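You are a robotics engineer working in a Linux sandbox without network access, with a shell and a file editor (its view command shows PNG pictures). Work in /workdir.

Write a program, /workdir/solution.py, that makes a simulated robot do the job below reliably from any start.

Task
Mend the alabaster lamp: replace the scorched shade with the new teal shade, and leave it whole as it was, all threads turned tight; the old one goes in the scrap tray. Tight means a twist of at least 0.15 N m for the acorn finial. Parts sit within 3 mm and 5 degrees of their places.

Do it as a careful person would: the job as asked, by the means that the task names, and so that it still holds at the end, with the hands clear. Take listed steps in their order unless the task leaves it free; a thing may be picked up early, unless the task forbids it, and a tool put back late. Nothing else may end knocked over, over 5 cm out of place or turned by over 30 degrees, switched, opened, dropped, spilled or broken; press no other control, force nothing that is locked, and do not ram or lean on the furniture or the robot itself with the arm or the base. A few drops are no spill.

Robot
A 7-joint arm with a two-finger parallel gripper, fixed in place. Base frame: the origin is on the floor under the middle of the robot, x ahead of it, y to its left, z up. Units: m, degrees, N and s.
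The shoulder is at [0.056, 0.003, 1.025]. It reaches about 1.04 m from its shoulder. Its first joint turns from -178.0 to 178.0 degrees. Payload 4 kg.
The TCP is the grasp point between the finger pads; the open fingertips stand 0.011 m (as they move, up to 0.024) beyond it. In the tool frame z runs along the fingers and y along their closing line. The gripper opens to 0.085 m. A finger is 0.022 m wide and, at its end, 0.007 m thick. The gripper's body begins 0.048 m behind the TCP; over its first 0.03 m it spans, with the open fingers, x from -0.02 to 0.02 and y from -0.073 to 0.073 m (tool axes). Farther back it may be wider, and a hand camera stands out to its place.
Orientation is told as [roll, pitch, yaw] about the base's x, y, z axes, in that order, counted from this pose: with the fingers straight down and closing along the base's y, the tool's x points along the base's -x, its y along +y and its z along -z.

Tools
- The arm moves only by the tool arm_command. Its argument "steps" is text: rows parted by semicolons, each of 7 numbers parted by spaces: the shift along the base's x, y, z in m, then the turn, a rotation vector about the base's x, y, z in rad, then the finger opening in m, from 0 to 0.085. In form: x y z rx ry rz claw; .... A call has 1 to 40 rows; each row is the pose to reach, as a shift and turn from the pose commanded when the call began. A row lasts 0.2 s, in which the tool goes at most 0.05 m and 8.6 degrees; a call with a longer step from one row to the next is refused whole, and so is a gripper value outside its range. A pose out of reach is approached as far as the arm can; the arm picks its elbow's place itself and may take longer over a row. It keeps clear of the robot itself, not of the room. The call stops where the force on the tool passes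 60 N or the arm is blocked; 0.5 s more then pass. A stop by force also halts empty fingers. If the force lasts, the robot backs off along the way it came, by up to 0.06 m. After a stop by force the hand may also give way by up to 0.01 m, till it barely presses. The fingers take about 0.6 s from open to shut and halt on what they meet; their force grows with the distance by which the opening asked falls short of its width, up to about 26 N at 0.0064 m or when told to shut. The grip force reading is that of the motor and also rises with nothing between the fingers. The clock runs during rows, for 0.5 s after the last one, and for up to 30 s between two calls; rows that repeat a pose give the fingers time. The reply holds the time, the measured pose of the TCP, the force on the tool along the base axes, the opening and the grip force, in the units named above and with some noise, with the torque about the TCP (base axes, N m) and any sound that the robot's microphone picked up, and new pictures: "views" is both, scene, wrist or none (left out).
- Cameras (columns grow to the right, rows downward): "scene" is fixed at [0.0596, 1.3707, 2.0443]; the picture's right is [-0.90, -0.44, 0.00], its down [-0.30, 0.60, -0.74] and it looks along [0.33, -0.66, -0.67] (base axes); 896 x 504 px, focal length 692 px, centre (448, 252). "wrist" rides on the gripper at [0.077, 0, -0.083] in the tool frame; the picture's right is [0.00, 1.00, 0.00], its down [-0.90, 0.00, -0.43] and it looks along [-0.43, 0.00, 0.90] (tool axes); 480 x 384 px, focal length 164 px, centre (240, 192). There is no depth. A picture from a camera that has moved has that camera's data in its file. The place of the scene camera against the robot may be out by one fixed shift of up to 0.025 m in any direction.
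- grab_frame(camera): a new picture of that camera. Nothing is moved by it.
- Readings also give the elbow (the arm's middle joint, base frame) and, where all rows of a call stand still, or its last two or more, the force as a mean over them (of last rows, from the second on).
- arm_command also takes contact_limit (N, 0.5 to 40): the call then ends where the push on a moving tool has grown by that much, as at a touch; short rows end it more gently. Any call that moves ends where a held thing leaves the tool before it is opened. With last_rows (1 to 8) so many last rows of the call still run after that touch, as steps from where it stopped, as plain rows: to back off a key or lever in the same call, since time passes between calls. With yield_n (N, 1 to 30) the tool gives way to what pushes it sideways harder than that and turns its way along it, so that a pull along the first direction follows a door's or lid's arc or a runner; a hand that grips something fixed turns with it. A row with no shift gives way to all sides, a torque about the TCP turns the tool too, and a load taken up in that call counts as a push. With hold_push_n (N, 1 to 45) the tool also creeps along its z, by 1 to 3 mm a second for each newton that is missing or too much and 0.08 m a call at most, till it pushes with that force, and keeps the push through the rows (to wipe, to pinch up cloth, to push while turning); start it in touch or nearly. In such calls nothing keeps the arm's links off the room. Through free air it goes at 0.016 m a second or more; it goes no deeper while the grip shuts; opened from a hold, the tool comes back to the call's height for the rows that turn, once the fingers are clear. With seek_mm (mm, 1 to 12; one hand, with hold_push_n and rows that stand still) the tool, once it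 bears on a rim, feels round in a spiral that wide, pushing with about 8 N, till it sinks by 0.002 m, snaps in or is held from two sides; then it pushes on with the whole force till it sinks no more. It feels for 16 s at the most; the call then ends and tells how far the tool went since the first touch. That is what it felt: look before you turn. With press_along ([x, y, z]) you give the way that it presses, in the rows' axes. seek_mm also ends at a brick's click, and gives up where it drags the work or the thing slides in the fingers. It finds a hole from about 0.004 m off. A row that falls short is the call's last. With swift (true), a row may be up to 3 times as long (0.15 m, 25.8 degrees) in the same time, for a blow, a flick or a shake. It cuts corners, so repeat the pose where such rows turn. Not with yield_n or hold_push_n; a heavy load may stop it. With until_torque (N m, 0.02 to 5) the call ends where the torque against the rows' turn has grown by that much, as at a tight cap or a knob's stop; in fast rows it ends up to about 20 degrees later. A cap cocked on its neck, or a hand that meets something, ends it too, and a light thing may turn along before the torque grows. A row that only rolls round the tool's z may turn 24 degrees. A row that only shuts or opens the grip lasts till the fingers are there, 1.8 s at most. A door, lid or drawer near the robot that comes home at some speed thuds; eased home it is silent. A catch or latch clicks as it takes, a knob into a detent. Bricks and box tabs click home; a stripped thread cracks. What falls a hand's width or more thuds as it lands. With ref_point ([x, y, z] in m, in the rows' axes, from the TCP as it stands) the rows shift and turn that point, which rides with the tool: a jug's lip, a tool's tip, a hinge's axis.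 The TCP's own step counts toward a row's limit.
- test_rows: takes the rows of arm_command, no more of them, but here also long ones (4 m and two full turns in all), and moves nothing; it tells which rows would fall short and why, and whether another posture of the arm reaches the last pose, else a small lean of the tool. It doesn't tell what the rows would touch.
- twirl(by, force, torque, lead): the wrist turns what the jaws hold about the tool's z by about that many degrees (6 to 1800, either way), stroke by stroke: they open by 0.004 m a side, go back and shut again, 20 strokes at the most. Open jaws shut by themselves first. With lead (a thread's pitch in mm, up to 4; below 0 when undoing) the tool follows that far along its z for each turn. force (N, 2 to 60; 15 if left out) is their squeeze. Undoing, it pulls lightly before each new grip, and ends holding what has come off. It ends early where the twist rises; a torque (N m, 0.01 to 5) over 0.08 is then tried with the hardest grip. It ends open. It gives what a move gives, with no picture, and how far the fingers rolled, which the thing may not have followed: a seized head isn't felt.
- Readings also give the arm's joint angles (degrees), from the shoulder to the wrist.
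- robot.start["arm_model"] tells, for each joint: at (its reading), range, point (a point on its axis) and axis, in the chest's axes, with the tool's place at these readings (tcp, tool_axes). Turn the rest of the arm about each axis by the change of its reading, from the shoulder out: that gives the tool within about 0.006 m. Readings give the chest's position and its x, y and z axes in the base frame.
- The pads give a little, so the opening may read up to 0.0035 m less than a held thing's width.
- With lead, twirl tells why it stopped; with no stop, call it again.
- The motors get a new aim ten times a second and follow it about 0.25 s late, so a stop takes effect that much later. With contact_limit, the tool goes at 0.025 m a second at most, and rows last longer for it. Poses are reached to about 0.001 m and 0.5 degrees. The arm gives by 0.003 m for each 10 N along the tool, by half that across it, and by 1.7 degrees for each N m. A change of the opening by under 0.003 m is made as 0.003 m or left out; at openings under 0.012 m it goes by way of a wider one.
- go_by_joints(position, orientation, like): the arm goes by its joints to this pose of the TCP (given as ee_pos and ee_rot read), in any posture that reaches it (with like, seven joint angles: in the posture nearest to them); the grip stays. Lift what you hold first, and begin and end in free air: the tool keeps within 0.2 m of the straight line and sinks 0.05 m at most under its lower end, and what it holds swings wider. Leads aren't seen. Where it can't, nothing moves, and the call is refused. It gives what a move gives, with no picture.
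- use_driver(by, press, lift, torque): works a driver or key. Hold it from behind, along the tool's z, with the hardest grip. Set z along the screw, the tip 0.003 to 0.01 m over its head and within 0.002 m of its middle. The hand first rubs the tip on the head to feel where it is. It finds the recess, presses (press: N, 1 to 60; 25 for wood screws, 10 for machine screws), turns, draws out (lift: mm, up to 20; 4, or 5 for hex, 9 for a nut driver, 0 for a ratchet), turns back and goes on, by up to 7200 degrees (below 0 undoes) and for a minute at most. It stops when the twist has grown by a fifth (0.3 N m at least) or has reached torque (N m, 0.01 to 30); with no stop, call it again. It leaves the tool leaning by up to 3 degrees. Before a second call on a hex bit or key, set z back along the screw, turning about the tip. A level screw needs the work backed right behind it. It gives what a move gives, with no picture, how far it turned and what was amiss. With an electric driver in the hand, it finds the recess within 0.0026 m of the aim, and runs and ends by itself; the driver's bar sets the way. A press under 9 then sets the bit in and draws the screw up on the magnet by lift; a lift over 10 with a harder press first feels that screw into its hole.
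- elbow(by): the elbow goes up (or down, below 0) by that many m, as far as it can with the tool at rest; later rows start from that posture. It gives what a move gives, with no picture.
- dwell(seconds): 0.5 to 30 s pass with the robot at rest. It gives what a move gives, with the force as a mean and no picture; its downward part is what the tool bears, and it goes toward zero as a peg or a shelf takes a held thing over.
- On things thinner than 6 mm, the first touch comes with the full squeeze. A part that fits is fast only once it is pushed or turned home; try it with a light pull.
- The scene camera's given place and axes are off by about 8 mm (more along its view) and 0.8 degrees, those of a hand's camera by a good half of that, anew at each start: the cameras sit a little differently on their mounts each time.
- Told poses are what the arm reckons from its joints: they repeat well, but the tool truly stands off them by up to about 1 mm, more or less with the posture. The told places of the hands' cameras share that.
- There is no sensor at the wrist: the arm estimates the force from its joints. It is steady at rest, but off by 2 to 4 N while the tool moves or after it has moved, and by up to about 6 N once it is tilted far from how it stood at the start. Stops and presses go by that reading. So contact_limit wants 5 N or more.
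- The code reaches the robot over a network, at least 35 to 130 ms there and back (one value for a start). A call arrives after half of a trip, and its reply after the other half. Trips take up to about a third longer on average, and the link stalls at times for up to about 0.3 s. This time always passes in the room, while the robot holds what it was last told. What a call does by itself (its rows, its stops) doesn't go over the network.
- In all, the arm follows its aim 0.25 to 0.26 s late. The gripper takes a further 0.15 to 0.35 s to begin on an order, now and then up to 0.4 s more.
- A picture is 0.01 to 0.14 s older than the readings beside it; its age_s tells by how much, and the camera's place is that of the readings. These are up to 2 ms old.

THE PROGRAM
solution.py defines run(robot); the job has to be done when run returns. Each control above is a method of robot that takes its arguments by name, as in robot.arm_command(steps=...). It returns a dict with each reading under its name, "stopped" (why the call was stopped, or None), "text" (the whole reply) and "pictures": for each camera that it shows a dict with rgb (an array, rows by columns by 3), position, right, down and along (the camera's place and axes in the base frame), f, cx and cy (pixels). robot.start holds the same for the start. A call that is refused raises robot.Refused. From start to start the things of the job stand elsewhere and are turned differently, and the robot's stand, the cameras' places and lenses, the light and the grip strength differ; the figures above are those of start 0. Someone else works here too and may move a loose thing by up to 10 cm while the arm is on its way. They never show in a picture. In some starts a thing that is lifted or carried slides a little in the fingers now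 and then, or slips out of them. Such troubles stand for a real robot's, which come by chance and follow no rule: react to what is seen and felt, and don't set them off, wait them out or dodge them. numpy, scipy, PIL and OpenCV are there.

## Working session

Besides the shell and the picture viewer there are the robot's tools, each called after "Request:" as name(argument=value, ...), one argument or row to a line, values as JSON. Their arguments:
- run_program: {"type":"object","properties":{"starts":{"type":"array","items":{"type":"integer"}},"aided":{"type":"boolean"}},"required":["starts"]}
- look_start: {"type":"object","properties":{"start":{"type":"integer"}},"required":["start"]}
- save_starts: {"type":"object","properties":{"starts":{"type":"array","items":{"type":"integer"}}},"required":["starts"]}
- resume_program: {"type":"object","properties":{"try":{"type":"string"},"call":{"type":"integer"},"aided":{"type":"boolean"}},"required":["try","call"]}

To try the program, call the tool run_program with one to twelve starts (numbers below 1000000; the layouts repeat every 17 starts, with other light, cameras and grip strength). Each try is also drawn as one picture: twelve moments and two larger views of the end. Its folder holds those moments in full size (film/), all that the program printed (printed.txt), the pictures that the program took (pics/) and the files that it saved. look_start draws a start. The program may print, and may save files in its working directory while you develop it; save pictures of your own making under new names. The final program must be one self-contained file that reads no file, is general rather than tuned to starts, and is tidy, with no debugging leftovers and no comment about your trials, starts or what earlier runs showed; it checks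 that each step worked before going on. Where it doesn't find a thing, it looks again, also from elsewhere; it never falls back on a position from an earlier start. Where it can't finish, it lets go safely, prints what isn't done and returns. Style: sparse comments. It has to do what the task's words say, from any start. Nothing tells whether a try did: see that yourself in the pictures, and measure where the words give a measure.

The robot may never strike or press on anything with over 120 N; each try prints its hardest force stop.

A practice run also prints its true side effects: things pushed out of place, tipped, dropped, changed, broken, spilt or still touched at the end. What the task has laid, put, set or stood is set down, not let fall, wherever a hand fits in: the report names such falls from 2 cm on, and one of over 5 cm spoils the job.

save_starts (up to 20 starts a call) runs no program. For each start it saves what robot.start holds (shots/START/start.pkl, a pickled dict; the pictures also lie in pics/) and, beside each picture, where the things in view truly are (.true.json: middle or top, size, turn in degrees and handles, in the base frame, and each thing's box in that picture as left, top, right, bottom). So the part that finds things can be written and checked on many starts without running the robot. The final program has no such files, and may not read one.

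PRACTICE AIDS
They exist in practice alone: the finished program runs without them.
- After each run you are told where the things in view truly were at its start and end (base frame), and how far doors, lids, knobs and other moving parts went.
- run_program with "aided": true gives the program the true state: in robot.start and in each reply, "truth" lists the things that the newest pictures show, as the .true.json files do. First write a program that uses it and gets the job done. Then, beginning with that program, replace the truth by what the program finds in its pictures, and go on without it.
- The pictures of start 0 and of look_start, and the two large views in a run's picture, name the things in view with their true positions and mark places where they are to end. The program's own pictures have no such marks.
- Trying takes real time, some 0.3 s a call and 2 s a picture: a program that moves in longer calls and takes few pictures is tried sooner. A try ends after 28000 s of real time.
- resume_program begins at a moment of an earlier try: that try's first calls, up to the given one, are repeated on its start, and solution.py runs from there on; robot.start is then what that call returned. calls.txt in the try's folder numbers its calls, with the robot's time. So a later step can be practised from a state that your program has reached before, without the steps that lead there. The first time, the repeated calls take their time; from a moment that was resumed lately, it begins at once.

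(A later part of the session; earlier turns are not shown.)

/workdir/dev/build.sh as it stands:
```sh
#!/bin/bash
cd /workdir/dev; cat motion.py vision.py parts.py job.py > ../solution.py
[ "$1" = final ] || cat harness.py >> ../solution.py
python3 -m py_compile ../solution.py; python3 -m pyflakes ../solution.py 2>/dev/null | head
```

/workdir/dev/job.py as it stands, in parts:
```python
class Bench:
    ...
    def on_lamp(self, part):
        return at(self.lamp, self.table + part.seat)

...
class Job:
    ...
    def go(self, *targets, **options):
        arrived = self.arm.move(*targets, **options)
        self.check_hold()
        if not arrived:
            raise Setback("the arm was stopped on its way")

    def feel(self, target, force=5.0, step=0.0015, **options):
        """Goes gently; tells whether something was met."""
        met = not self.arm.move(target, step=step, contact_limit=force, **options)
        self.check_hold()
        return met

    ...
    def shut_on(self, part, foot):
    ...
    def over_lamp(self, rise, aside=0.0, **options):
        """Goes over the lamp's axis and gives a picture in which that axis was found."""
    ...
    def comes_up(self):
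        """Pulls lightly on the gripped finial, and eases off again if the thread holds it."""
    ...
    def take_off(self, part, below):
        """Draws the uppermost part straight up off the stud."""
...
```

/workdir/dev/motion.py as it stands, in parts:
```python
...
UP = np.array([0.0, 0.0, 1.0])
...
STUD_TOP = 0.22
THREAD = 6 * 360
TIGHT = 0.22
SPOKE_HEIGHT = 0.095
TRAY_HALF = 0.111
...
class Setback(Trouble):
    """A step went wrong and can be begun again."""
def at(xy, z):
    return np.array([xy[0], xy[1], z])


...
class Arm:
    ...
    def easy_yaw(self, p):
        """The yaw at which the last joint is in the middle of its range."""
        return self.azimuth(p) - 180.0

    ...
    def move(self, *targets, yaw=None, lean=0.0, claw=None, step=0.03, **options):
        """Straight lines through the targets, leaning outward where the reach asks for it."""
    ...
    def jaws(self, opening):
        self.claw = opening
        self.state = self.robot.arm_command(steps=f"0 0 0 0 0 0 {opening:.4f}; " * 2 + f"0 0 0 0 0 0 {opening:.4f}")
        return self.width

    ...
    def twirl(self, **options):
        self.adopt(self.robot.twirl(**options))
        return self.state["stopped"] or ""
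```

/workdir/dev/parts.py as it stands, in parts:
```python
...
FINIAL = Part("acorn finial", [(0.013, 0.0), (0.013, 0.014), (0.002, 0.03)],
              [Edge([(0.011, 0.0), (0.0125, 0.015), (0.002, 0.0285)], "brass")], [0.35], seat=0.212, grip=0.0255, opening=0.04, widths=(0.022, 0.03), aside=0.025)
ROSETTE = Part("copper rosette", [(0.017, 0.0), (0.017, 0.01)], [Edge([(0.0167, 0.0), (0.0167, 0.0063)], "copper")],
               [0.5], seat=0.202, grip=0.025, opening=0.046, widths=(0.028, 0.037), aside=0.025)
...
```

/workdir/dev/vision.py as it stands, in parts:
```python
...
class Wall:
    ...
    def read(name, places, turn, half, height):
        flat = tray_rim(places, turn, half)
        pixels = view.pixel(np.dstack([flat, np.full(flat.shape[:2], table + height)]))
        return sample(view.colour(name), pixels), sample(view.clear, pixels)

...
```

```bash
cd /workdir/dev; cat job.py
```

```text
class Bench:
    """What the hand's camera has learnt of the table and the things on it."""

    def __init__(self, robot, arm):
        self.robot, self.arm = robot, arm
        self.mount, self.balance = np.zeros(3), None
        self.table = self.lamp = self.tray = None
        self.places = {}
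        self.cells = grid(arm.shoulder[:2] + [0.5, 0.0], 0.7, 0.01)
        self.bare = np.zeros(len(self.cells), bool)

    def look(self):
        picture = self.robot.grab_frame(camera="wrist")["pictures"]["wrist"]
        if self.balance is None:
            rgb = picture["rgb"].reshape(-1, 3) + 1.0
            bright = rgb[rgb.mean(1) >= np.percentile(rgb.mean(1), 60)]
            grey = np.median(bright[np.argsort(bright[:, 0] / bright[:, 2])[:len(bright) // 2]], 0)
            self.balance = grey[1] / grey
        return View(picture, self.arm, self.balance, self.mount)

    def overviews(self):
        """Pictures of the whole table, each from another place."""
        arm = self.arm
        for x, y, z in ((0.45, 0.08, 0.2), (0.42, 0.32, 0.15), (0.45, -0.2, 0.15), (0.54, 0.1, 0.12)):
            place = arm.shoulder + [x, y, z]
            arm.move(at(arm.aim, max(arm.aim[2], place[2] - 0.04)))
            arm.move(place, yaw=180.0, lean=10.0, claw=OPEN)
            yield self.look()

    def on_lamp(self, part):
        return at(self.lamp, self.table + part.seat)

    def note_bare(self, view):
        view.hide_round(LAMP_RINGS, at(self.lamp, self.table))
        pixels = view.pixel(np.c_[self.cells, np.full(len(self.cells), self.table)])
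        seen = (sample(view.clear, pixels) > 0.99) & (np.linalg.norm(self.cells - view.eye[:2], axis=1) < 1.3 * (view.eye[2] - self.table))
        self.bare[seen] = sample(cv2.medianBlur(view.colour("bare"), 5), pixels)[seen] > 0.4

    def obstacles(self, without):
        things = [(self.lamp, LAMP_RINGS)] + [(xy, part.rings) for part, xy in self.places.items() if part is not without]
        return things + [(xy, RIM_POST) for xy in tray_rim(*self.tray)]

    def in_tray(self, xy, margin):
        centre, turn = self.tray
        return np.abs((xy - centre) @ np.array([heading(turn), heading(turn + 90)]).T).max(-1) < TRAY_HALF - margin

    def roomiest_yaw(self, p, part, lean=0.0):
        """The yaw at which the hand at p has the most room, and that room."""
        turns = np.arange(-120.0, 121.0, 10.0) * (0.5 if lean else 1.0)
        yaws = self.arm.easy_yaw(p) + turns
        balls = p + np.array([HAND[:, :3] @ self.arm.axes(p, yaw, lean).T for yaw in yaws])
        low = balls[..., 2] - HAND[:, 3] - self.table
        room = np.min([np.linalg.norm(balls[..., :2] - xy, axis=-1) - HAND[:, 3] - np.interp(low, rings[:, 1], rings[:, 0], right=-1.0)
                       for xy, rings in self.obstacles(part)], (0, 2))
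        best = np.argmax(np.minimum(room, 0.03) - 1e-4 * abs(turns))
        return yaws[best], room[best]

    def free_spot(self, part, near):
        """A place on the bare table, in upright reach and close to near, with room for the part and the hand."""
        side = int(np.sqrt(len(self.cells)))
        free = self.bare & ~self.in_tray(self.cells, -0.01)
        if part in self.places:
            free |= np.linalg.norm(self.cells - self.places[part], axis=1) < part.radius + 0.04
        room = 0.01 * cv2.distanceTransform(free.reshape(side, side).astype(np.uint8), cv2.DIST_L2, 5).ravel() - 0.005
        for xy, rings in self.obstacles(part):
            room = np.minimum(room, np.linalg.norm(self.cells - xy, axis=1) - rings[0, 0])
        room -= part.radius
        radius = np.linalg.norm(self.cells - self.arm.shoulder[:2], axis=1)
        merit = np.minimum(room, 0.05) - 0.1 * np.linalg.norm(self.cells - near, axis=1) - 0.2 * np.maximum(radius - 0.6, 0)
        if NEW in self.places and part is not NEW:
            inward = self.arm.shoulder[:2] + heading(self.arm.azimuth(self.places[NEW])) * min(self.arm.radius(self.places[NEW]), 0.66)
            merit -= np.maximum(0.14 + part.radius - np.linalg.norm(self.cells - inward, axis=1), 0)
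        fit = np.flatnonzero((room > 0.01) & (radius > 0.36) & (radius < 0.68))
        spots = []
        for cell in fit[np.argsort(-merit[fit])][:600:4]:
            yaw, gap = self.roomiest_yaw(at(self.cells[cell], self.table + part.grip), part)
            if gap > 0.005:
                spots.append((merit[cell] + min(gap, 0.025), cell, yaw))
        if not spots:
            raise Trouble(f"there is no free place for the {part.name}")
        _, cell, yaw = max(spots)
        return self.cells[cell], yaw

    def find(self, view, part, centre, reach, on_table=True):
        """The part's pose if it shows within reach of centre, else None."""
        def allowed(places):
            far = np.linalg.norm(places - self.arm.shoulder[:2], axis=1)
            return (far > 0.25) & (far < 0.98) & (np.linalg.norm(places - self.lamp, axis=1) > 0.045 + part.radius)

        foot, scores = search(view, part.cues, np.asarray(centre), reach, allowed if on_table else None)
        return refine(view, part.edges, foot)[0] if np.all(scores > part.least) else None

    def find_lying(self, view, part, reach):
        """The pose of a part that stands on the table or in the tray, tried nearest to its last known place first."""
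        for size in [r for r in (0.012, 0.13) if r < reach] + [reach]:
            for rise in (0.0, 0.015) if part.spoked else (0.0,):
                pose = self.find(view, part, at(self.places[part], self.table + rise), size)
                if pose is not None:
                    if part.spoked:
                        pose = refine(view, part.edges + RIM, pose, free=range(5), windows=(5, 3, 1.5))[0] if view.eye[2] < self.table + 0.3 else pose
                    self.places[part] = pose[:2]
                    return pose
        return None

    def seek(self, part):
        for view in self.overviews():
            if self.find_lying(view, part, 0.7) is not None:
                return
        raise Trouble(f"the {part.name} is not to be seen standing on the table")

    def seek_tray(self):
        for view in self.overviews():
            self.tray = find_tray(view, self.table, self.lamp, 0.6)
            if self.tray is not None:
                return
        raise Trouble("the scrap tray is not to be seen")

    def seek_lamp(self):
        for view in self.overviews():
            foot = find_lamp(view)
            if foot is not None:
                return view, foot
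        raise Trouble("the lamp is not to be seen")

    def sight_disc(self, foot):
        """Views of the disc from close above with the hand at three turns, and where it shows in each."""
        views, feet = [], []
        for rise, turn in ((0.14, 0), (0.07, 90), (0.07, -90), (0.07, 0)):
            place = foot if len(feet) < 2 else feet[0]
            self.arm.move(place + rise * UP, yaw=self.arm.easy_yaw(place) + turn)
            views.append(self.look())
            start, scores = search(views[-1], LAMP_TOP, foot, 0.02)
            pose, share = refine(views[-1], [PLATE], start, free=(0, 1, 2), windows=(4, 3, 1.5))
            if scores.min() < 0.2 or share < 0.3:
                raise Setback("the lamp's top doesn't show clearly")
            foot = pose[:3]
            feet.append(foot)
        return views[1:], feet[1:]

    def survey(self):
        """Finds the things, the camera's true place on the hand, and by a touch on the disc the table's height."""
        arm = self.arm
        arm.move(at(arm.aim, arm.shoulder[2] + 0.2), yaw=arm.yaw)
        arm.unfold(arm.shoulder + [0.4, 0.08, 0.2])
        overview, foot = self.seek_lamp()
        views, feet = self.sight_disc(foot)
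        foot = np.mean(feet[:2], 0)
        arm.move(foot + 0.05 * UP, claw=0.045, step=0.01)
        felt = arm.feel_down(foot[2] + 0.005, step=0.001)
        height = arm.position[2] - 0.0217 - 0.003
        arm.move(foot + 0.08 * UP, step=0.01)
        mount, self.lamp, misfit = calibrate(views, feet, height)
        if not felt or misfit > 0.0025:
            raise Setback("the diffuser disc isn't where it was seen")
        self.mount, self.table = self.mount + mount, height - DISC.seat
        overview.eye = overview.eye + mount @ overview.axes
        self.tray = find_tray(overview, self.table, self.lamp, 0.6)
        if self.tray is None:
            self.seek_tray()
        self.places[NEW] = self.lamp
        if self.find_lying(overview, NEW, 0.7) is None:
            self.seek(NEW)
        self.note_bare(overview)


class Job:
    def __init__(self, robot):
        self.arm = Arm(robot)
        self.bench = Bench(robot, self.arm)
        self.held = None
        self.offset = np.zeros(3)
        self.spoke_yaw = None
        self.top = FINIAL
        self.screwed = THREAD

    # Moving

    def check_hold(self):
        part = self.held
        if part and (self.arm.lost_hold or not part.widths[0] <= self.arm.width <= part.widths[1]):
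            self.bench.places[part] = (self.arm.position + self.hanging())[:2]
            self.held = None
            raise Setback(f"the {part.name} left the fingers")

    def go(self, *targets, **options):
        arrived = self.arm.move(*targets, **options)
        self.check_hold()
        if not arrived:
            raise Setback("the arm was stopped on its way")

    def feel(self, target, force=5.0, step=0.0015, **options):
        """Goes gently; tells whether something was met."""
        met = not self.arm.move(target, step=step, contact_limit=force, **options)
        self.check_hold()
        return met

    def travel(self, target, **options):
        """Goes over the lamp's top to a place above target, and down to it."""
        arm = self.arm
        high = max(self.bench.table + STUD_TOP + (0.03 + self.held.grip if self.held else 0.055), target[2])
        way = [target]
        if np.linalg.norm((target - arm.aim)[:2]) > 0.03:
            way = [at(arm.aim, max(high, arm.aim[2])), at(target, high), target]
        self.go(*way, step=0.02 if self.held else 0.03, **options)
        arm.raise_elbow()

    def hanging(self, yaw=None):
        """From the TCP to the held part's foot."""
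        if yaw is None:
            return self.arm.turn.apply(self.offset)
        return Rotation.from_euler("z", yaw, degrees=True).apply(self.offset)

    def shut_on(self, part, foot):
        arm = self.arm
        arm.jaws(0.0)
        if not part.widths[0] <= arm.width <= part.widths[1]:
            arm.jaws(part.opening)
            return False
        self.held, self.offset = part, arm.turn.inv().apply(foot - arm.position)
        self.offset[1] *= arm.lean > 0
        return True

    def let_go(self, rise=0.06):
        arm = self.arm
        arm.jaws(self.held.opening)
        self.held = None
        self.go(arm.aim - rise * arm.axes(arm.aim, arm.yaw, arm.lean)[:, 2], lean=arm.lean, step=0.015)

    # Taking hold

    def spoke_grips(self, view, pose):
        """Pinches on a shade's spokes as (TCP, yaw, lean), the handiest first."""
        arm = self.arm
        first, clarity = spoke_heading(view, pose)
        if clarity < 8:
            raise Setback("the shade's spokes don't show")
        easy, grips = arm.easy_yaw(pose), []
        for turn in sorted(wrap(first + np.array([0, 120, 240]) - easy), key=abs):
            lean = arm.lean_needed(pose[:3] + at(0.026 * heading(easy + turn), 0.125), 0.985)
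            lean = lean and max(lean, 4.0)
            out = 0.026 + 0.008 * np.sin(np.radians(lean))
            p = pose[:3] + tilt_matrix(pose) @ at(out * heading(easy + turn), NEW.grip)
            run, side = heading(easy + turn - arm.easy_yaw(p))
            grips.append((p, arm.easy_yaw(p) + np.degrees(np.arctan2(side, run * np.cos(np.radians(lean)))), lean))
        return grips

    def table_grip(self, view, part, pose):
        if part.spoked:
            return self.spoke_grips(view, pose)[0]
        p = pose[:3] + part.grip * UP
        lean = self.arm.lean_needed(p + 0.03 * UP, 0.985)
        lean = lean and max(lean, 4.0)
        yaw, room = self.bench.roomiest_yaw(p, part, lean)
        if room < -0.008:
            raise Trouble(f"there is no room for the hand at the {part.name}")
        return p + 0.011 * np.sin(np.radians(lean)) * UP, yaw, lean

    def pick(self, part):
        """Takes a part from the table or the tray, looking again up to the last moment. Tells the hand's lean."""
        arm, bench = self.arm, self.bench
        xy = bench.places[part]
        lean = arm.lean_needed(at(xy, bench.table + part.grip + 0.06))
        back = heading(arm.easy_yaw(xy)) * (0.026 * part.spoked + 0.1 * np.sin(np.radians(lean)))
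        yaw = arm.easy_yaw(xy) if part.spoked else bench.roomiest_yaw(at(xy, bench.table + part.grip), part, lean)[0]
        self.travel(at(xy + back, bench.table + (0.19 if part.spoked else 0.15)), yaw=yaw, lean=lean, claw=part.opening)
        view = bench.look()
        pose = bench.find_lying(view, part, 0.25)
        if pose is None:
            bench.seek(part)
        if pose is None or np.linalg.norm(pose[:2] - xy) > 0.04:
            raise Setback(f"the {part.name} has been moved")
        p, yaw, lean = self.table_grip(view, part, pose)
        axis = arm.axes(p, yaw, lean)[:, 2]
        self.go(at(p - 0.05 * axis, arm.aim[2]), yaw=yaw, lean=lean)
        for depth, leeway in ((0.05, 0.006), (0.0, 0.004)):
            met = self.feel(p - depth * axis, force=7.0, step=0.005 if depth else 0.003, lean=lean)
            seen = None if met else bench.find_lying(bench.look(), part, 0.012)
            if seen is None or np.linalg.norm(seen[:2] - pose[:2]) > leeway:
                self.go(p - 0.09 * axis, lean=lean)
                raise Setback(f"the {part.name} isn't where it was")
            p, pose = p + seen[:3] - pose[:3], seen
        if not self.shut_on(part, pose[:3]):
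            self.go(p - 0.09 * axis, lean=lean)
            raise Setback(f"the fingers missed the {part.name}")
        return lean

    def fetch(self, part):
        """Gets a part into the upright hand; one that stands too far off is first set down nearer."""
        arm, bench = self.arm, self.bench
        while lean := self.pick(part):
            xy, _ = bench.free_spot(part, bench.places[part])
            floor, turn = arm.aim[2], arm.azimuth(xy) - arm.azimuth(arm.aim)
            goal = xy - Rotation.from_euler("z", turn, degrees=True).apply(self.hanging())[:2]
            self.go(arm.aim + 0.035 * UP - at(0.03 * heading(arm.azimuth(arm.aim)), 0), lean=lean, step=0.01)
            if self.feel(at(goal, floor + 0.035), force=8.0, step=0.005, yaw=arm.yaw + turn, lean=lean):
                xy = (arm.position + self.hanging())[:2]
            self.feel(at(arm.aim, floor - 0.004), lean=lean)
            bench.places[part] = xy
            self.let_go()
        del bench.places[part]
        self.go(arm.aim + 0.03 * UP, step=0.01)

    # The lamp

    def fix_lamp(self, view, reach=0.012):
        """Measures the lamp's axis by what is uppermost on it."""
        bench, top = self.bench, self.top
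        if top is None:
            edges, foot = [SADDLE], at(bench.lamp, bench.table)
        elif top.spoked:
            edges, foot = [HUB, SKIRT] + (RIM if top is NEW else []), bench.on_lamp(top)
        else:
            edges, foot = [PLATE] + [Edge(ROSETTE.edges[0].rings + [0, 0.012], "copper")] * (top is ROSETTE), bench.on_lamp(DISC)
        foot, scores = search(view, edges[:2], foot, reach)
        pose, share = refine(view, edges, foot)
        if scores[0] < 0.3 or share < 0.15:
            return False
        bench.lamp = pose[:2]
        return True

    def over_lamp(self, rise, aside=0.0, **options):
        """Goes over the lamp's axis and gives a picture in which that axis was found."""
        arm, bench = self.arm, self.bench
        for _ in range(4):
            before = bench.lamp
            yaw = options.setdefault("yaw", arm.easy_yaw(before))
            shift = aside * heading(yaw) - (self.hanging(yaw)[:2] if self.held else 0)
            self.travel(at(before + shift, bench.table + rise), **options)
            view = bench.look()
            if self.held:
                view.hide_round(self.held.rings[-1:] if self.held.spoked else self.held.rings, arm.position + self.hanging())
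            if not (self.fix_lamp(view) or self.fix_lamp(view, 0.13)):
                aside += 0.015
            elif np.linalg.norm(bench.lamp - before) < 0.006:
                return view
        raise Trouble("the lamp's top is not to be seen")

    def comes_up(self):
        """Pulls lightly on the gripped finial, and eases off again if the thread holds it."""
        arm = self.arm
        start = arm.aim
        if arm.move(start + 0.008 * UP, step=0.001, contact_limit=7):
            return True
        arm.move(start, step=0.002)
        return False

    def unscrew(self):
        """Undoes the finial; the thread ends in a stop, so its last turn goes in small steps."""
        arm, bench = self.arm, self.bench
        self.over_lamp(0.275, claw=0.045)
        foot = bench.on_lamp(FINIAL) + 0.001 * (1 - self.screwed / THREAD) * 6 * UP
        if self.feel(foot + (FINIAL.grip + 0.001) * UP, force=7.0, step=0.003):
            raise Setback("the fingers met the finial")
        loosen = self.screwed >= THREAD
        for _ in range(12):
            limit = {} if loosen else {"torque": 0.1}
            stop = arm.twirl(by=-25 if loosen else -float(np.clip(self.screwed + 40, 60, 900)), lead=-1, force=30, **limit)
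            self.screwed, loosen = self.screwed + arm.state["fingers rolled"], False
            if (stop or self.screwed < 0) and self.shut_on(FINIAL, arm.position - 0.027 * UP) and ("come off" in stop or self.comes_up()):
                self.top, self.screwed = ROSETTE, 0.0
                self.go(at(arm.aim, bench.table + 0.275), step=0.006)
                return
            self.held = None
        arm.jaws(0.045)
        self.go(at(arm.aim, bench.table + 0.275))
        raise Setback("the finial didn't come off")

    def take_off(self, part, below):
        """Draws the uppermost part straight up off the stud."""
        arm, bench = self.arm, self.bench
        view = self.over_lamp(0.275, claw=part.opening)
        foot = bench.on_lamp(part)
        grips = self.spoke_grips(view, np.r_[foot, 0, 0]) if part.spoked else [(foot + part.grip * UP, arm.yaw, 0.0)]
        for p, yaw, _ in grips:
            if part.spoked:
                self.go(at(p, arm.aim[2]), yaw=yaw)
            if not self.feel(p, force=7.0, step=0.003) and self.shut_on(part, foot):
                if not self.feel(p + 0.045 * UP, force=8.0, step=0.004):
                    self.top, self.spoke_yaw = below, yaw
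                    self.go(at(p, bench.table + STUD_TOP + part.grip + 0.03), step=0.015)
                    return
                self.feel(p)
                self.let_go(0.0)
            self.go(at(arm.aim, bench.table + 0.275))
        raise Setback(f"the {part.name} didn't come off")

    def set_down(self, xy, yaw):
        """Lowers the held part till it stands, and lets go; or tells that something is in the way."""
        arm, bench, part = self.arm, self.bench, self.held
        rest = at(xy, bench.table) - self.hanging(yaw)
        self.travel(rest + 0.11 * UP, yaw=yaw)
        if self.feel(rest + 0.022 * UP, force=8.0, step=0.005) or (self.feel(rest - 0.012 * UP) and arm.position[2] > rest[2] + 0.019):
            self.go(rest + 0.13 * UP)
            return False
        bench.places[part] = xy
        self.let_go()
        return True

    def lay_aside(self):
        arm, bench, part = self.arm, self.bench, self.held
        view = bench.look()
        view.hide_round(part.rings, arm.position + self.hanging())
        if NEW in bench.places:
            bench.find_lying(view, NEW, 0.13)
        bench.note_bare(view)
        for _ in range(4):
            xy, yaw = bench.free_spot(part, bench.lamp)
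            if self.set_down(xy, yaw):
                bench.find_lying(bench.look(), part, 0.012)
                return
            bench.bare &= np.linalg.norm(bench.cells - xy, axis=1) > 0.04
        raise Trouble(f"the {part.name} can't be laid aside")

    def scrap(self):
        arm, bench = self.arm, self.bench
        for _ in range(3):
            xy = bench.tray[0]
            yaw = arm.easy_yaw(xy) + np.clip(wrap(arm.yaw - arm.easy_yaw(arm.aim)), -60, 60)
            if self.set_down(xy, yaw):
                break
            view = bench.look()
            view.hide_round(OLD.rings, arm.position + self.hanging())
            bench.tray = find_tray(view, bench.table, xy, 0.13) or bench.tray
        else:
            raise Trouble("the scorched shade doesn't go into the tray")
        self.go(at(arm.aim + at(0.03 * heading(arm.yaw), 0), bench.table + 0.27))
        view = bench.look()
        pose = bench.find_lying(view, OLD, 0.13)
        view.hide_round(OLD.rings, at(bench.places[OLD], bench.table))
        bench.tray = find_tray(view, bench.table, xy, 0.13) or bench.tray
        if pose is None or not bench.in_tray(pose[:2], OLD.radius - 0.004):
            raise Setback("the scorched shade isn't in the tray")

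    def fix_held(self, view):
        """Measures where the held part sits in the fingers; tells whether it still sits as it was taken."""
        arm, part = self.arm, self.held
        taken = arm.position + self.hanging()
        if part.spoked:
            view.hide_round(HUB.rings, taken, 0.008, clear=1.0)
        edges = [HUB] if part.spoked else part.edges
        foot, scores = search(view, edges, taken, 0.004)
        tilt = 0.0
        if part.spoked:
            pose = refine(view, [HUB, SKIRT] + RIM, foot, free=range(5), windows=(5, 3, 1.5))[0]
            foot, tilt = pose[:3] + (tilt_matrix(pose)[:, 2] - UP) * SPOKE_HEIGHT, np.degrees(np.hypot(*pose[3:]))
        foot = refine(view, edges, foot)[0][:3]
        shift = arm.turn.inv().apply(foot - taken)
        self.offset = self.offset + shift
        return scores[0] > 0.15 and tilt < 3.5 and (part.spoked or abs(shift[0]) < 0.002)

    def put_on(self, part):
        """Threads the held part on to the stud and lowers it to its seat; the finial only into the thread's start."""
        arm, bench = self.arm, self.bench
        yaw = self.spoke_yaw if part.spoked else arm.easy_yaw(bench.lamp)
        if part.spoked:
            self.over_lamp(STUD_TOP + part.grip + 0.03, part.aside, yaw=yaw)
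        entry = STUD_TOP - SPOKE_HEIGHT * part.spoked
        seat = entry - 0.002 if part is FINIAL else part.seat
        for nudge in [(0, 0), (0, 0), (1, 0), (-1, 0), (0, 1), (0, -1), (1.5, 1.5), (-1.5, -1.5), (-1.5, 1.5), (1.5, -1.5)]:
            self.over_lamp(entry + part.grip + 0.016, part.aside, yaw=yaw)
            if not self.fix_held(bench.look()):
                self.lay_aside()
                raise Setback(f"the {part.name} has shifted in the fingers")
            base = at(bench.lamp + 0.0014 * np.array(nudge), bench.table) - self.hanging(yaw)
            self.go(base + (entry + 0.012) * UP, step=0.01)
            self.go(base + (entry + 0.003) * UP + at(np.clip((base - arm.position)[:2], -0.001, 0.001) / 2, 0), step=0.003)
            self.feel(at(arm.aim, base[2] + seat - 0.002), step=0.001)
            if self.is_on(part, arm.position[2] - base[2] - seat):
                self.top = part
                return
            self.go(at(arm.aim, base[2] + entry + 0.016), step=0.006)
        self.lay_aside()
        raise Setback(f"the {part.name} doesn't go on to the stud")

    def is_on(self, part, short):
        """Whether the part went down to its seat; the finial must also take the thread in a first part turn."""
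        arm = self.arm
        if part is not FINIAL or short > 0.0012:
            return part is not FINIAL and short < 0.003
        start = arm.yaw
        arm.move(arm.aim - 0.0003 * UP, yaw=start - 140, until_torque=0.15)
        self.screwed = start - arm.yaw
        return self.screwed > 90 and not self.comes_up()

    def screw(self):
        arm, bench = self.arm, self.bench
        self.held, firm = None, 0
        for _ in range(8):
            stop = arm.twirl(by=900, lead=1, force=30, torque=TIGHT)
            self.screwed += arm.state["fingers rolled"]
            firm = firm + 1 if "torque" in stop else 0
            if firm == 2 or (stop and not firm):
                break
        arm.jaws(0.045)
        self.go(at(arm.aim, bench.table + 0.275), step=0.01)
        if firm < 2 or self.screwed < THREAD - 180:
            raise Trouble("the finial didn't turn down tight")

    # The steps

    def attempt(self, step, *arguments):
        for _ in range(7):
            try:
                return step(*arguments)
            except Setback as setback:
                print(f"Trying again: {setback}.")
                reason = setback
        raise Trouble(reason)

    def remove(self, part, below):
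        if self.held is None and self.top is part:
            self.unscrew() if part is FINIAL else self.take_off(part, below)
        if self.held is None:
            self.fetch(part)
        self.scrap() if part is OLD else self.lay_aside()

    def fit(self, part):
        if self.held is None:
            self.fetch(part)
        self.put_on(part)
        self.screw() if part is FINIAL else self.let_go(self.bench.table + 0.275 - self.arm.aim[2])

    def withdraw(self):
        """Sets down what is held, and takes the hand clear."""
        arm, bench = self.arm, self.bench
        if self.held:
            with suppress(Trouble):
                self.lay_aside()
        if self.held:
            arm.feel_down(bench.table + self.held.grip - 0.01, step=0.003)
            arm.jaws(self.held.opening)
        arm.move(at(arm.aim, max(arm.aim[2], arm.shoulder[2] + 0.03)))
        arm.move(arm.shoulder + at(0.42 * heading(arm.azimuth(arm.aim)), 0.15), claw=OPEN)


def run(robot):
    job = Job(robot)
    steps = [("finding the things", job.bench.survey)]
    for part, below in ((FINIAL, ROSETTE), (ROSETTE, DISC), (DISC, OLD), (OLD, None)):
        steps.append((f"taking off the {part.name}", job.remove, part, below))
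    steps += [(f"fitting the {part.name}", job.fit, part) for part in (NEW, DISC, ROSETTE, FINIAL)]
    try:
        while steps:
            job.attempt(*steps[0][1:])
            steps.pop(0)
        print("The lamp is mended.")
    except (Trouble, robot.Refused) as reason:
        print(f"Stopped: {reason}. Not done: {', '.join(step[0] for step in steps)}.")
    job.withdraw()
```

```bash
cd /workdir/dev; cat harness.py; echo ------; cat expE.py; echo -----; cat hl.py; echo ----; cat vlib.py; ls ../runs | tail -20
```

```text
import pickle, sys, traceback
_run = run
def run(robot):
    LOG = []; out = open('trace.txt', 'w'); ctx = {}
    def tag(): 
        return '>'.join(f.name for f in traceback.extract_stack() if f.name in TAGS)
    TAGS = {'survey','overviews','pick','fetch','over_lamp','unscrew','take_off','set_down','lay_aside','scrap','put_on','screw','withdraw','feel','shut_on','let_go','seek','check_seat','inspect','comes_up','is_on','stand_up','locate'}
    class R:
        start = robot.start; Refused = robot.Refused
        def __getattr__(s, n):
            f = getattr(robot, n)
            def g(**k):
                r = f(**k); j = ctx.get('job')
                if n == 'grab_frame':
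                    T = {x['name']: x for x in r.get('truth', [])}
                    LOG.append((f"{ctx.get('part','')}:{tag()}", {a: b for a, b in j.arm.state.items() if a not in ('pictures', 'truth')}, dict(r, mount=j.bench.mount.copy(), table=j.bench.table, lamp=j.bench.lamp, offset=j.offset.copy())))
                    ctx['T'] = T
                    print(f"  pic {len(LOG)-1} {tag()}", file=out)
                else:
                    print(f"{r['time']:.0f} {ctx.get('part','')}:{tag()} {n if n!='arm_command' else ''} {r['ee_pos']} {r['ee_rot']} w{r['grip_width']} F{r['force']} {(r['stopped'] or '')[:70]} {r.get('heard') or ''} {r.get('fingers rolled','')}", file=out)
                out.flush(); return r
            return g
    oi = Job.__init__
    def init(s, r): oi(s, r); ctx['job'] = s
    Job.__init__ = init
    def truth(name):
        for k, x in ctx.get('T', {}).items():
            if name in k and 'centre' in x: return x
    def spy(cls, name, say):
        o = getattr(cls, name)
        def f(s, *a, **k):
            if name in ('remove', 'fit'): ctx['part'] = name[0] + a[0].name.split()[-1][:4] + ('O' if a[0] is OLD else '')
            r = o(s, *a, **k)
            if say: print(f"    {name}: {say(s, r, *a)}", file=out)
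            return r
        setattr(cls, name, f)
    mm = lambda v: np.round(np.array(v) * 1000, 1).tolist()
    def vs(name, xy):
        t = truth(name); return f" err{mm(np.array(xy[:2]) - t['centre'][:2])} tilt{t.get('tilt')}" if t else ''
    spy(Job, 'remove', None); spy(Job, 'fit', None)
    spy(Bench, 'survey', lambda s, r: f"table {s.table:.4f} mount {mm(s.mount)} lamp {mm(s.lamp)} tray {s.tray} teal {s.places[NEW]}")
    spy(Bench, 'find_lying', lambda s, r, v, p, *a: f"{p.name} " + ('None' if r is None else f"{mm(r[:3])} tilt {np.degrees(r[3:]).round(1)}" + vs(p.name, r)))
    spy(Bench, 'free_spot', lambda s, r, p, *a: f"{p.name} {mm(r[0]-s.lamp)} yaw {r[1]:.0f}")
    spy(Job, 'fix_lamp', lambda s, r, *a: f"{r} {mm(s.bench.lamp)}" + vs('base', s.bench.lamp))
    spy(Job, 'fix_held', lambda s, r, *a: f"{r} offset {mm(s.offset)}" + vs(s.held.name, s.arm.position + s.hanging()))
    spy(Job, 'is_on', lambda s, r, p, x: f"{r} short {x*1000:.1f}")
    try: _run(R())
    finally:
        pickle.dump(LOG, open('log.pkl', 'wb')); out.close()
------


def run(robot):
    job = Job(robot); bench, arm = job.bench, job.arm
    bench.survey()
    log = open('exp.txt', 'w')
    rng = np.random.default_rng(int(abs(bench.mount[0]) * 1e7))
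    for part, below in ((FINIAL, ROSETTE), (ROSETTE, DISC), (DISC, OLD), (OLD, None)):
        job.unscrew() if part is FINIAL else job.take_off(part, below)
        kind = rng.choice(['axis', 'off3', 'off7', 'high', 'low7'])
        way = heading(arm.azimuth(bench.lamp) + 180 + (-45, 45, 0, 90)[[FINIAL, ROSETTE, DISC, OLD].index(part)])
        off = {'axis': 0, 'off3': 0.03, 'off7': 0.07}.get(kind, 0.15 + part.radius / 2)
        job.go(arm.aim + at(off * way, 0))
        if kind == 'low7':
            job.go(at(arm.aim, bench.table + part.grip + 0.07))
        start = arm.position + job.hanging()
        arm.claw = arm.width + 0.012
        arm.move(arm.aim + (at(0.03 * way, 0) if kind[:3] == 'off' else 0.03 * UP), step=0.01)
        job.held = None
        robot.dwell(seconds=3)
        job.travel(at(start, bench.table + 0.3), claw=OPEN)
        t = [x for x in robot.grab_frame(camera='wrist')['truth'] + robot.grab_frame(camera='scene')['truth'] if part.name in x['name'] and 'centre' in x]
        if t:
            c = np.array(t[0]['centre'])
            print(part.name, kind, 'ran', round(np.linalg.norm(c[:2] - start[:2]), 3), 'from lamp', round(np.linalg.norm(c[:2] - bench.lamp), 3), 'z', round(c[2] - 0.74, 3), 'tilt', t[0]['tilt'], file=log, flush=True)
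            if c[2] > 0.85: break
        else:
            print(part.name, kind, 'unseen', file=log, flush=True)
-----
from vlib import *
def balance_of(picture):
    rgb = picture["rgb"].reshape(-1, 3) + 1.0
    bright = rgb[rgb.mean(1) >= np.percentile(rgb.mean(1), 60)]
    grey = np.median(bright[np.argsort(bright[:, 0] / bright[:, 2])[:len(bright) // 2]], 0)
    return grey[1] / grey
def hviews(run,mount=None):
    L=load(run); b=balance_of(L[0][2]['pictures']['wrist']); out=[]
    for t,s,r in L:
        v=mk(r['pictures']['wrist'],s,b,r['mount'][:3] if mount is None else mount); v.tag=t; v.T={x['name']:x for x in r.get('truth',[])}; v.info=r; v.st=s; out.append(v)
    return out
def tr(v,name):
    for k,x in v.T.items():
        if name in k and 'centre' in x: return x
----
import sys,pickle; sys.path.insert(0,'/workdir/dev')
exec(open('/workdir/dev/motion.py').read()); exec(open('/workdir/dev/vision.py').read()); exec(open('/workdir/dev/parts.py').read())
from dump import load
class FakeArm:
    def __init__(s,st): s.position=np.array(st['ee_pos']); s.turn=Rotation.from_euler('xyz',st['ee_rot'],degrees=True); s.width=st['grip_width']
def bal(rgb):
    im=rgb[:200].reshape(-1,3).astype(float)+1; ch=np.log(im[:,[0,2]]/im[:,[1]]); ok=(np.abs(ch).max(1)<0.2)&(im.mean(1)>110)
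    m=np.median(im[ok],0); return m[1]/m
def views(run,mount=np.zeros(3)):
    L=[(t,s,r) for t,s,r in load(run) if 'wrist' in r['pictures']]
    b=bal(L[0][2]['pictures']['wrist']['rgb'])
    return [(t,mk(r['pictures']['wrist'],s,b,mount),{x['name']:x for x in r.get('truth',[])}) for t,s,r in L]
def draw(v,items=(),crop=(160,110,320,290),scale=3,label='',mask=True):
    im=np.clip(v.rgb[:,:,::-1],0,255).astype(np.uint8).copy()
    l,t,r,b=crop; im=cv2.resize(im[t:b,l:r],None,fx=scale,fy=scale,interpolation=cv2.INTER_CUBIC)
    if mask:
        m=cv2.resize((v.clear<0.5).astype(np.uint8)[t:b,l:r],(im.shape[1],im.shape[0]),interpolation=0); cv2.drawContours(im,cv2.findContours(m,cv2.RETR_LIST,cv2.CHAIN_APPROX_NONE)[0],-1,(255,0,255),1)
    for pts,col in items:
        for p in np.reshape(pts,(-1,2)):
            q=((p+0.5-[l,t])*scale-0.5); cv2.circle(im,(int(round(np.clip(q[0],-999,9999))),int(round(np.clip(q[1],-999,9999)))),1,col,-1)
    cv2.putText(im,label,(3,14),0,0.5,(0,0,255),1); return im
def mont(ims,cols,out='/tmp/a.png'):
    ims=list(ims)
    while len(ims)%cols: ims.append(np.zeros_like(ims[0]))
    cv2.imwrite(out,np.vstack([np.hstack(ims[i:i+cols]) for i in range(0,len(ims),cols)]))

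def mk(pic,st,b,mount):
    a=FakeArm(st); v=View(pic,a,b,mount); v.tcp=a.position; v.tool=a.turn.as_matrix()@FLIP; return v
018_start5
018_start6
018_start7
018_start8
019_start7
020_start24
020_start4
020_start41
020_start7
021_start7
022_start1
022_start11
022_start12
022_start14
022_start16
022_start3
022_start5
022_start7
022_start8
022_start9
```

```bash
cd /workdir/dev; python3 - <<'E'
s=open('job.py').read()
a=s.index('    def unscrew(self):'); b=s.index('    def take_off(self')
s=s[:a]+'''    def stroke(self, degrees):
        """Turns the gripped finial in one go, following its thread; tells whether it went most of the way."""
        arm = self.arm
        start = arm.yaw
        arm.move(arm.aim - degrees * PITCH * UP, yaw=start - degrees, until_torque=0.15)
        self.screwed += start - arm.yaw
        return (start - arm.yaw) / degrees > 0.65

    def finial_foot(self):
        return self.bench.on_lamp(FINIAL) + np.clip(THREAD - self.screwed, 0, THREAD) * PITCH * UP

    def reach_finial(self):
        self.over_lamp(0.275, claw=0.045)
        if self.feel(self.finial_foot() + (FINIAL.grip + 0.001) * UP, force=7.0, step=0.003):
            raise Setback("the fingers met the finial")

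    def unscrew(self):
        """Undoes the finial. Let go at the thread's end it catches again, so the last strokes end in a pull."""
        arm, bench = self.arm, self.bench
        self.reach_finial()
        for _ in range(6):
            if self.screwed > 150:
                stop = arm.twirl(by=-float(min(self.screwed - 90, 900)), lead=-1, force=30)
                self.screwed = 0.0 if "come off" in stop else self.screwed + arm.state["fingers rolled"]
        for _ in range(5):
            arm.jaws(FINIAL.opening)
            self.held = None
            self.go(self.finial_foot() + FINIAL.grip * UP, yaw=arm.easy_yaw(bench.lamp) - 100, step=0.002)
            if not self.shut_on(FINIAL, self.finial_foot()):
                break
            if not (self.screwed < 20 and self.comes_up()):
                self.stroke(-200)
                if not self.comes_up():
                    continue
            self.top, self.screwed = ROSETTE, 0.0
            self.go(at(arm.aim, bench.table + 0.275), step=0.006)
            return
        arm.jaws(0.045)
        self.held = None
        self.go(at(arm.aim, bench.table + 0.275))
        raise Setback("the finial didn't come off")

'''+s[b:]
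s=s.replace('''        arm = self.arm
        if part is not FINIAL or short > 0.0012:
            return part is not FINIAL and short < 0.003
        start = arm.yaw
        arm.move(arm.aim - 0.0003 * UP, yaw=start - 140, until_torque=0.15)
        self.screwed = start - arm.yaw
        return self.screwed > 90 and not self.comes_up()
''','''        if part is not FINIAL:
            return short < 0.003
        self.screwed = 0.0
        return short < 0.0012 and self.stroke(140) and not self.comes_up()
''')
open('job.py','w').write(s)
s=open('motion.py').read()
s=s.replace("THREAD = 6 * 360\n","THREAD = 6 * 360\nPITCH = 0.001 / 360\n")
open('motion.py','w').write(s)
E
sed -i "s/'comes_up','is_on'/'comes_up','stroke','is_on'/" harness.py; ./build.sh; echo ok
```

```text
ok
```

Request:
run_program(
  starts=[2,5,7,8,10,15,0,9],
  aided=true,
)

```text
start 2: the program ran to its end; ended at 861 s after 216 calls; force stops 0; side effects: none; picture: runs/023_start2/film.png
truly, at the start (base frame, m): new teal shade middle [0.735, 0.466, 0.792], turned 157.0 degrees; diffuser disc middle [0.67, 0.15, 0.936], turned -90.0 degrees; copper rosette middle [0.67, 0.15, 0.947], turned -90.0 degrees; acorn finial middle [0.67, 0.15, 0.967], turned -90.0 degrees; scorched shade middle [0.67, 0.151, 0.878], turned -90.0 degrees; scrap tray top [0.65, -0.17, 0.743], turned -90.0 degrees
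truly, at the end (base frame, m): new teal shade middle [0.673, 0.15, 0.878], turned 147.0 degrees; diffuser disc middle [0.672, 0.15, 0.936], turned -93.0 degrees; copper rosette middle [0.672, 0.15, 0.947], turned -92.0 degrees; acorn finial middle [0.671, 0.15, 0.967], turned -95.0 degrees; scorched shade middle [0.65, -0.165, 0.796], turned -121.0 degrees; scrap tray top [0.65, -0.17, 0.743], turned -90.0 degrees; pygmy bulb middle [0.671, 0.15, 0.859], turned -93.0 degrees
Trying again: the acorn finial has shifted in the fingers.
The lamp is mended.

start 5: the program ran to its end; ended at 654 s after 229 calls; force stops 1, the hardest at 87 N; side effects: mend base was pushed out of place; picture: runs/023_start5/film.png
truly, at the start (base frame, m): new teal shade middle [0.627, 0.257, 0.792], turned -14.0 degrees; diffuser disc middle [0.57, 0.05, 0.936], turned -90.0 degrees; copper rosette middle [0.57, 0.05, 0.947], turned -90.0 degrees; acorn finial middle [0.57, 0.05, 0.967], turned -90.0 degrees; scorched shade middle [0.57, 0.051, 0.878], turned -90.0 degrees; scrap tray top [0.55, -0.27, 0.743], turned -90.0 degrees; scrap tray middle [0.55, -0.27, 0.755], turned -90.0 degrees
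truly, at the end (base frame, m): new teal shade middle [0.569, 0.209, 0.878], turned 25.0 degrees; diffuser disc middle [0.569, 0.21, 0.936], turned 30.0 degrees; copper rosette middle [0.57, 0.21, 0.947], turned 31.0 degrees; acorn finial middle [0.57, 0.21, 0.973], turned -46.0 degrees; scorched shade middle [0.551, -0.257, 0.796], turned -125.0 degrees; alabaster lamp base middle [0.57, 0.21, 0.85], turned 25.0 degrees
Trying again: the copper rosette has shifted in the fingers.
Trying again: the copper rosette has shifted in the fingers.
Trying again: the copper rosette left the fingers.
Trying again: the acorn finial has shifted in the fingers.
Stopped: the lamp's top is not to be seen. Not done: fitting the acorn finial.

start 7: the program ran to its end; ended at 569 s after 173 calls; force stops 1, the hardest at 72 N; side effects: mend base was pushed out of place; picture: runs/023_start7/film.png
truly, at the start (base frame, m): new teal shade middle [0.629, 0.245, 0.792], turned 80.0 degrees; diffuser disc middle [0.67, 0.0, 0.936], turned -90.0 degrees; copper rosette middle [0.67, 0.0, 0.947], turned -90.0 degrees; acorn finial middle [0.67, 0.0, 0.967], turned -90.0 degrees; scorched shade middle [0.67, 0.001, 0.878], turned -90.0 degrees; scrap tray top [0.65, -0.32, 0.743], turned -90.0 degrees
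truly, at the end (base frame, m): new teal shade middle [0.642, 0.173, 0.878], turned 86.0 degrees; diffuser disc middle [0.642, 0.174, 0.936], turned -35.0 degrees; copper rosette middle [0.642, 0.173, 0.947], turned -36.0 degrees; acorn finial middle [0.642, 0.174, 0.973], turned -34.0 degrees; scorched shade middle [0.651, -0.308, 0.796], turned -118.0 degrees; pygmy bulb middle [0.642, 0.174, 0.859], turned -34.0 degrees; alabaster lamp base middle [0.642, 0.174, 0.85], turned -34.0 degrees
Stopped: the lamp's top is not to be seen. Not done: fitting the acorn finial.

start 8: the program ran to its end; ended at 832 s after 351 calls; force stops 1, the hardest at 75 N; side effects: mend base was pushed out of place; picture: runs/023_start8/film.png
truly, at the start (base frame, m): new teal shade middle [0.559, 0.483, 0.792], turned 37.0 degrees; diffuser disc middle [0.62, 0.15, 0.936], turned -90.0 degrees; copper rosette middle [0.62, 0.15, 0.947], turned -90.0 degrees; acorn finial middle [0.62, 0.15, 0.967], turned -90.0 degrees; scorched shade middle [0.62, 0.151, 0.878], turned -90.0 degrees; scrap tray top [0.6, -0.17, 0.743], turned -90.0 degrees; pygmy bulb middle [0.62, 0.15, 0.859], turned -90.0 degrees
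truly, at the end (base frame, m): new teal shade middle [0.556, 0.32, 0.878], turned 1.0 degrees; diffuser disc middle [0.558, 0.32, 0.936], turned 1.0 degrees; copper rosette middle [0.558, 0.32, 0.947], turned 1.0 degrees; acorn finial middle [0.558, 0.32, 0.973], turned 7.0 degrees; scorched shade middle [0.606, -0.161, 0.796], turned -123.0 degrees; pygmy bulb middle [0.558, 0.32, 0.859], turned 1.0 degrees; alabaster lamp base middle [0.558, 0.32, 0.85], turned 1.0 degrees
Trying again: the copper rosette has shifted in the fingers.
Trying again: the acorn finial doesn't go on to the stud.
Trying again: the acorn finial has shifted in the fingers.
Trying again: the acorn finial has shifted in the fingers.
Stopped: the lamp's top is not to be seen. Not done: fitting the acorn finial.

start 10: the program ran to its end; ended at 599 s after 202 calls; force stops 1, the hardest at 60 N; side effects: mend base was pushed out of place; picture: runs/023_start10/film.png
truly, at the start (base frame, m): new teal shade middle [0.503, 0.443, 0.792], turned 155.0 degrees; diffuser disc middle [0.57, 0.15, 0.936], turned -90.0 degrees; copper rosette middle [0.57, 0.15, 0.947], turned -90.0 degrees; acorn finial middle [0.57, 0.15, 0.967], turned -90.0 degrees; scorched shade middle [0.57, 0.151, 0.878], turned -90.0 degrees; scrap tray top [0.55, -0.17, 0.743], turned -90.0 degrees; pygmy bulb middle [0.57, 0.15, 0.859], turned -90.0 degrees; alabaster lamp base middle [0.57, 0.15, 0.85], turned -90.0 degrees
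truly, at the end (base frame, m): new teal shade middle [0.551, 0.31, 0.878], turned 92.0 degrees; diffuser disc middle [0.551, 0.31, 0.936], turned -24.0 degrees; copper rosette middle [0.551, 0.311, 0.947], turned -11.0 degrees; acorn finial middle [0.551, 0.311, 0.973], turned -120.0 degrees; scorched shade middle [0.547, -0.165, 0.796], turned -127.0 degrees; pygmy bulb middle [0.551, 0.311, 0.859], turned -28.0 degrees; alabaster lamp base middle [0.551, 0.311, 0.85], turned -28.0 degrees
Trying again: the acorn finial isn't where it was.
Trying again: the acorn finial has been moved.
Stopped: the lamp's top is not to be seen. Not done: fitting the acorn finial.

start 15: the program ran to its end; ended at 310 s after 50 calls; force stops 4, the hardest at 80 N; side effects: none; picture: runs/023_start15/film.png
truly, at the start (base frame, m): new teal shade middle [0.634, 0.387, 0.792], turned -87.0 degrees; diffuser disc middle [0.72, 0.05, 0.936], turned -90.0 degrees; copper rosette middle [0.72, 0.05, 0.947], turned -90.0 degrees; acorn finial middle [0.72, 0.05, 0.967], turned -90.0 degrees; scorched shade middle [0.72, 0.051, 0.878], turned -90.0 degrees; scrap tray top [0.7, -0.27, 0.743], turned -90.0 degrees; pygmy bulb middle [0.72, 0.05, 0.859], turned -90.0 degrees
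truly, at the end (base frame, m): 
Trying again: the copper rosette left the fingers.
Trying again: the arm was stopped on its way.
Trying again: the arm was stopped on its way.
Trying again: the arm was stopped on its way.
Trying again: the arm was stopped on its way.
Trying again: the copper rosette has been moved.
Trying again: the arm was stopped on its way.
Stopped: the arm was stopped on its way. Not done: taking off the copper rosette, taking off the diffuser disc, taking off the scorched shade, fitting the teal shade, fitting the diffuser disc, fitting the copper rosette, fitting the acorn finial.

start 0: the program ran to its end; ended at 903 s after 269 calls; force stops 0; side effects: none; picture: runs/023_start0/film.png
truly, at the start (base frame, m): new teal shade middle [0.655, 0.508, 0.792], turned 167.0 degrees; diffuser disc middle [0.62, 0.2, 0.936], turned -90.0 degrees; copper rosette middle [0.62, 0.2, 0.947], turned -90.0 degrees; acorn finial middle [0.62, 0.2, 0.967], turned -90.0 degrees; scorched shade middle [0.62, 0.201, 0.878], turned -90.0 degrees; scrap tray top [0.6, -0.12, 0.743], turned -90.0 degrees
truly, at the end (base frame, m): new teal shade middle [0.621, 0.2, 0.878], turned 150.0 degrees; diffuser disc middle [0.621, 0.2, 0.936], turned -86.0 degrees; copper rosette middle [0.621, 0.2, 0.947], turned -48.0 degrees; acorn finial middle [0.62, 0.2, 0.967], turned -32.0 degrees; scorched shade middle [0.601, -0.119, 0.796], turned -124.0 degrees; scrap tray top [0.6, -0.12, 0.743], turned -90.0 degrees; pygmy bulb middle [0.62, 0.2, 0.859], turned -90.0 degrees; alabaster lamp base middle [0.62, 0.2, 0.85], turned -90.0 degrees
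Trying again: the copper rosette left the fingers.
Trying again: the teal shade has shifted in the fingers.
Trying again: the copper rosette left the fingers.
The lamp is mended.

start 9: the program ran to its end; ended at 273 s after 36 calls; force stops 6, the hardest at 91 N; side effects: none; picture: runs/023_start9/film.png
truly, at the start (base frame, m): new teal shade middle [0.531, 0.414, 0.792], turned -149.0 degrees; diffuser disc middle [0.52, 0.15, 0.936], turned -90.0 degrees; copper rosette middle [0.52, 0.15, 0.947], turned -90.0 degrees; acorn finial middle [0.52, 0.15, 0.967], turned -90.0 degrees; scorched shade middle [0.52, 0.151, 0.878], turned -90.0 degrees; scrap tray top [0.5, -0.17, 0.743], turned -90.0 degrees; pygmy bulb middle [0.52, 0.15, 0.859], turned -90.0 degrees; alabaster lamp base middle [0.52, 0.15, 0.85], turned -90.0 degrees
truly, at the end (base frame, m): new teal shade middle [0.531, 0.414, 0.792], turned -149.0 degrees; diffuser disc middle [0.521, 0.15, 0.936], turned -150.0 degrees; copper rosette middle [0.52, 0.15, 0.947], turned -147.0 degrees; acorn finial middle [0.891, 0.099, 0.751], turned 71.0 degrees; scorched shade middle [0.522, 0.15, 0.878], turned -144.0 degrees; scrap tray top [0.5, -0.17, 0.743], turned -90.0 degrees; pygmy bulb middle [0.52, 0.15, 0.859], turned -90.0 degrees; alabaster lamp base middle [0.52, 0.15, 0.85], turned -90.0 degrees
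Trying again: the acorn finial left the fingers.
Trying again: the arm was stopped on its way.
Trying again: the arm was stopped on its way.
Trying again: the arm was stopped on its way.
Trying again: the arm was stopped on its way.
Trying again: the arm was stopped on its way.
Trying again: the arm was stopped on its way.
Stopped: the arm was stopped on its way. Not done: taking off the acorn finial, taking off the copper rosette, taking off the diffuser disc, taking off the scorched shade, fitting the teal shade, fitting the diffuser disc, fitting the copper rosette, fitting the acorn finial.
```

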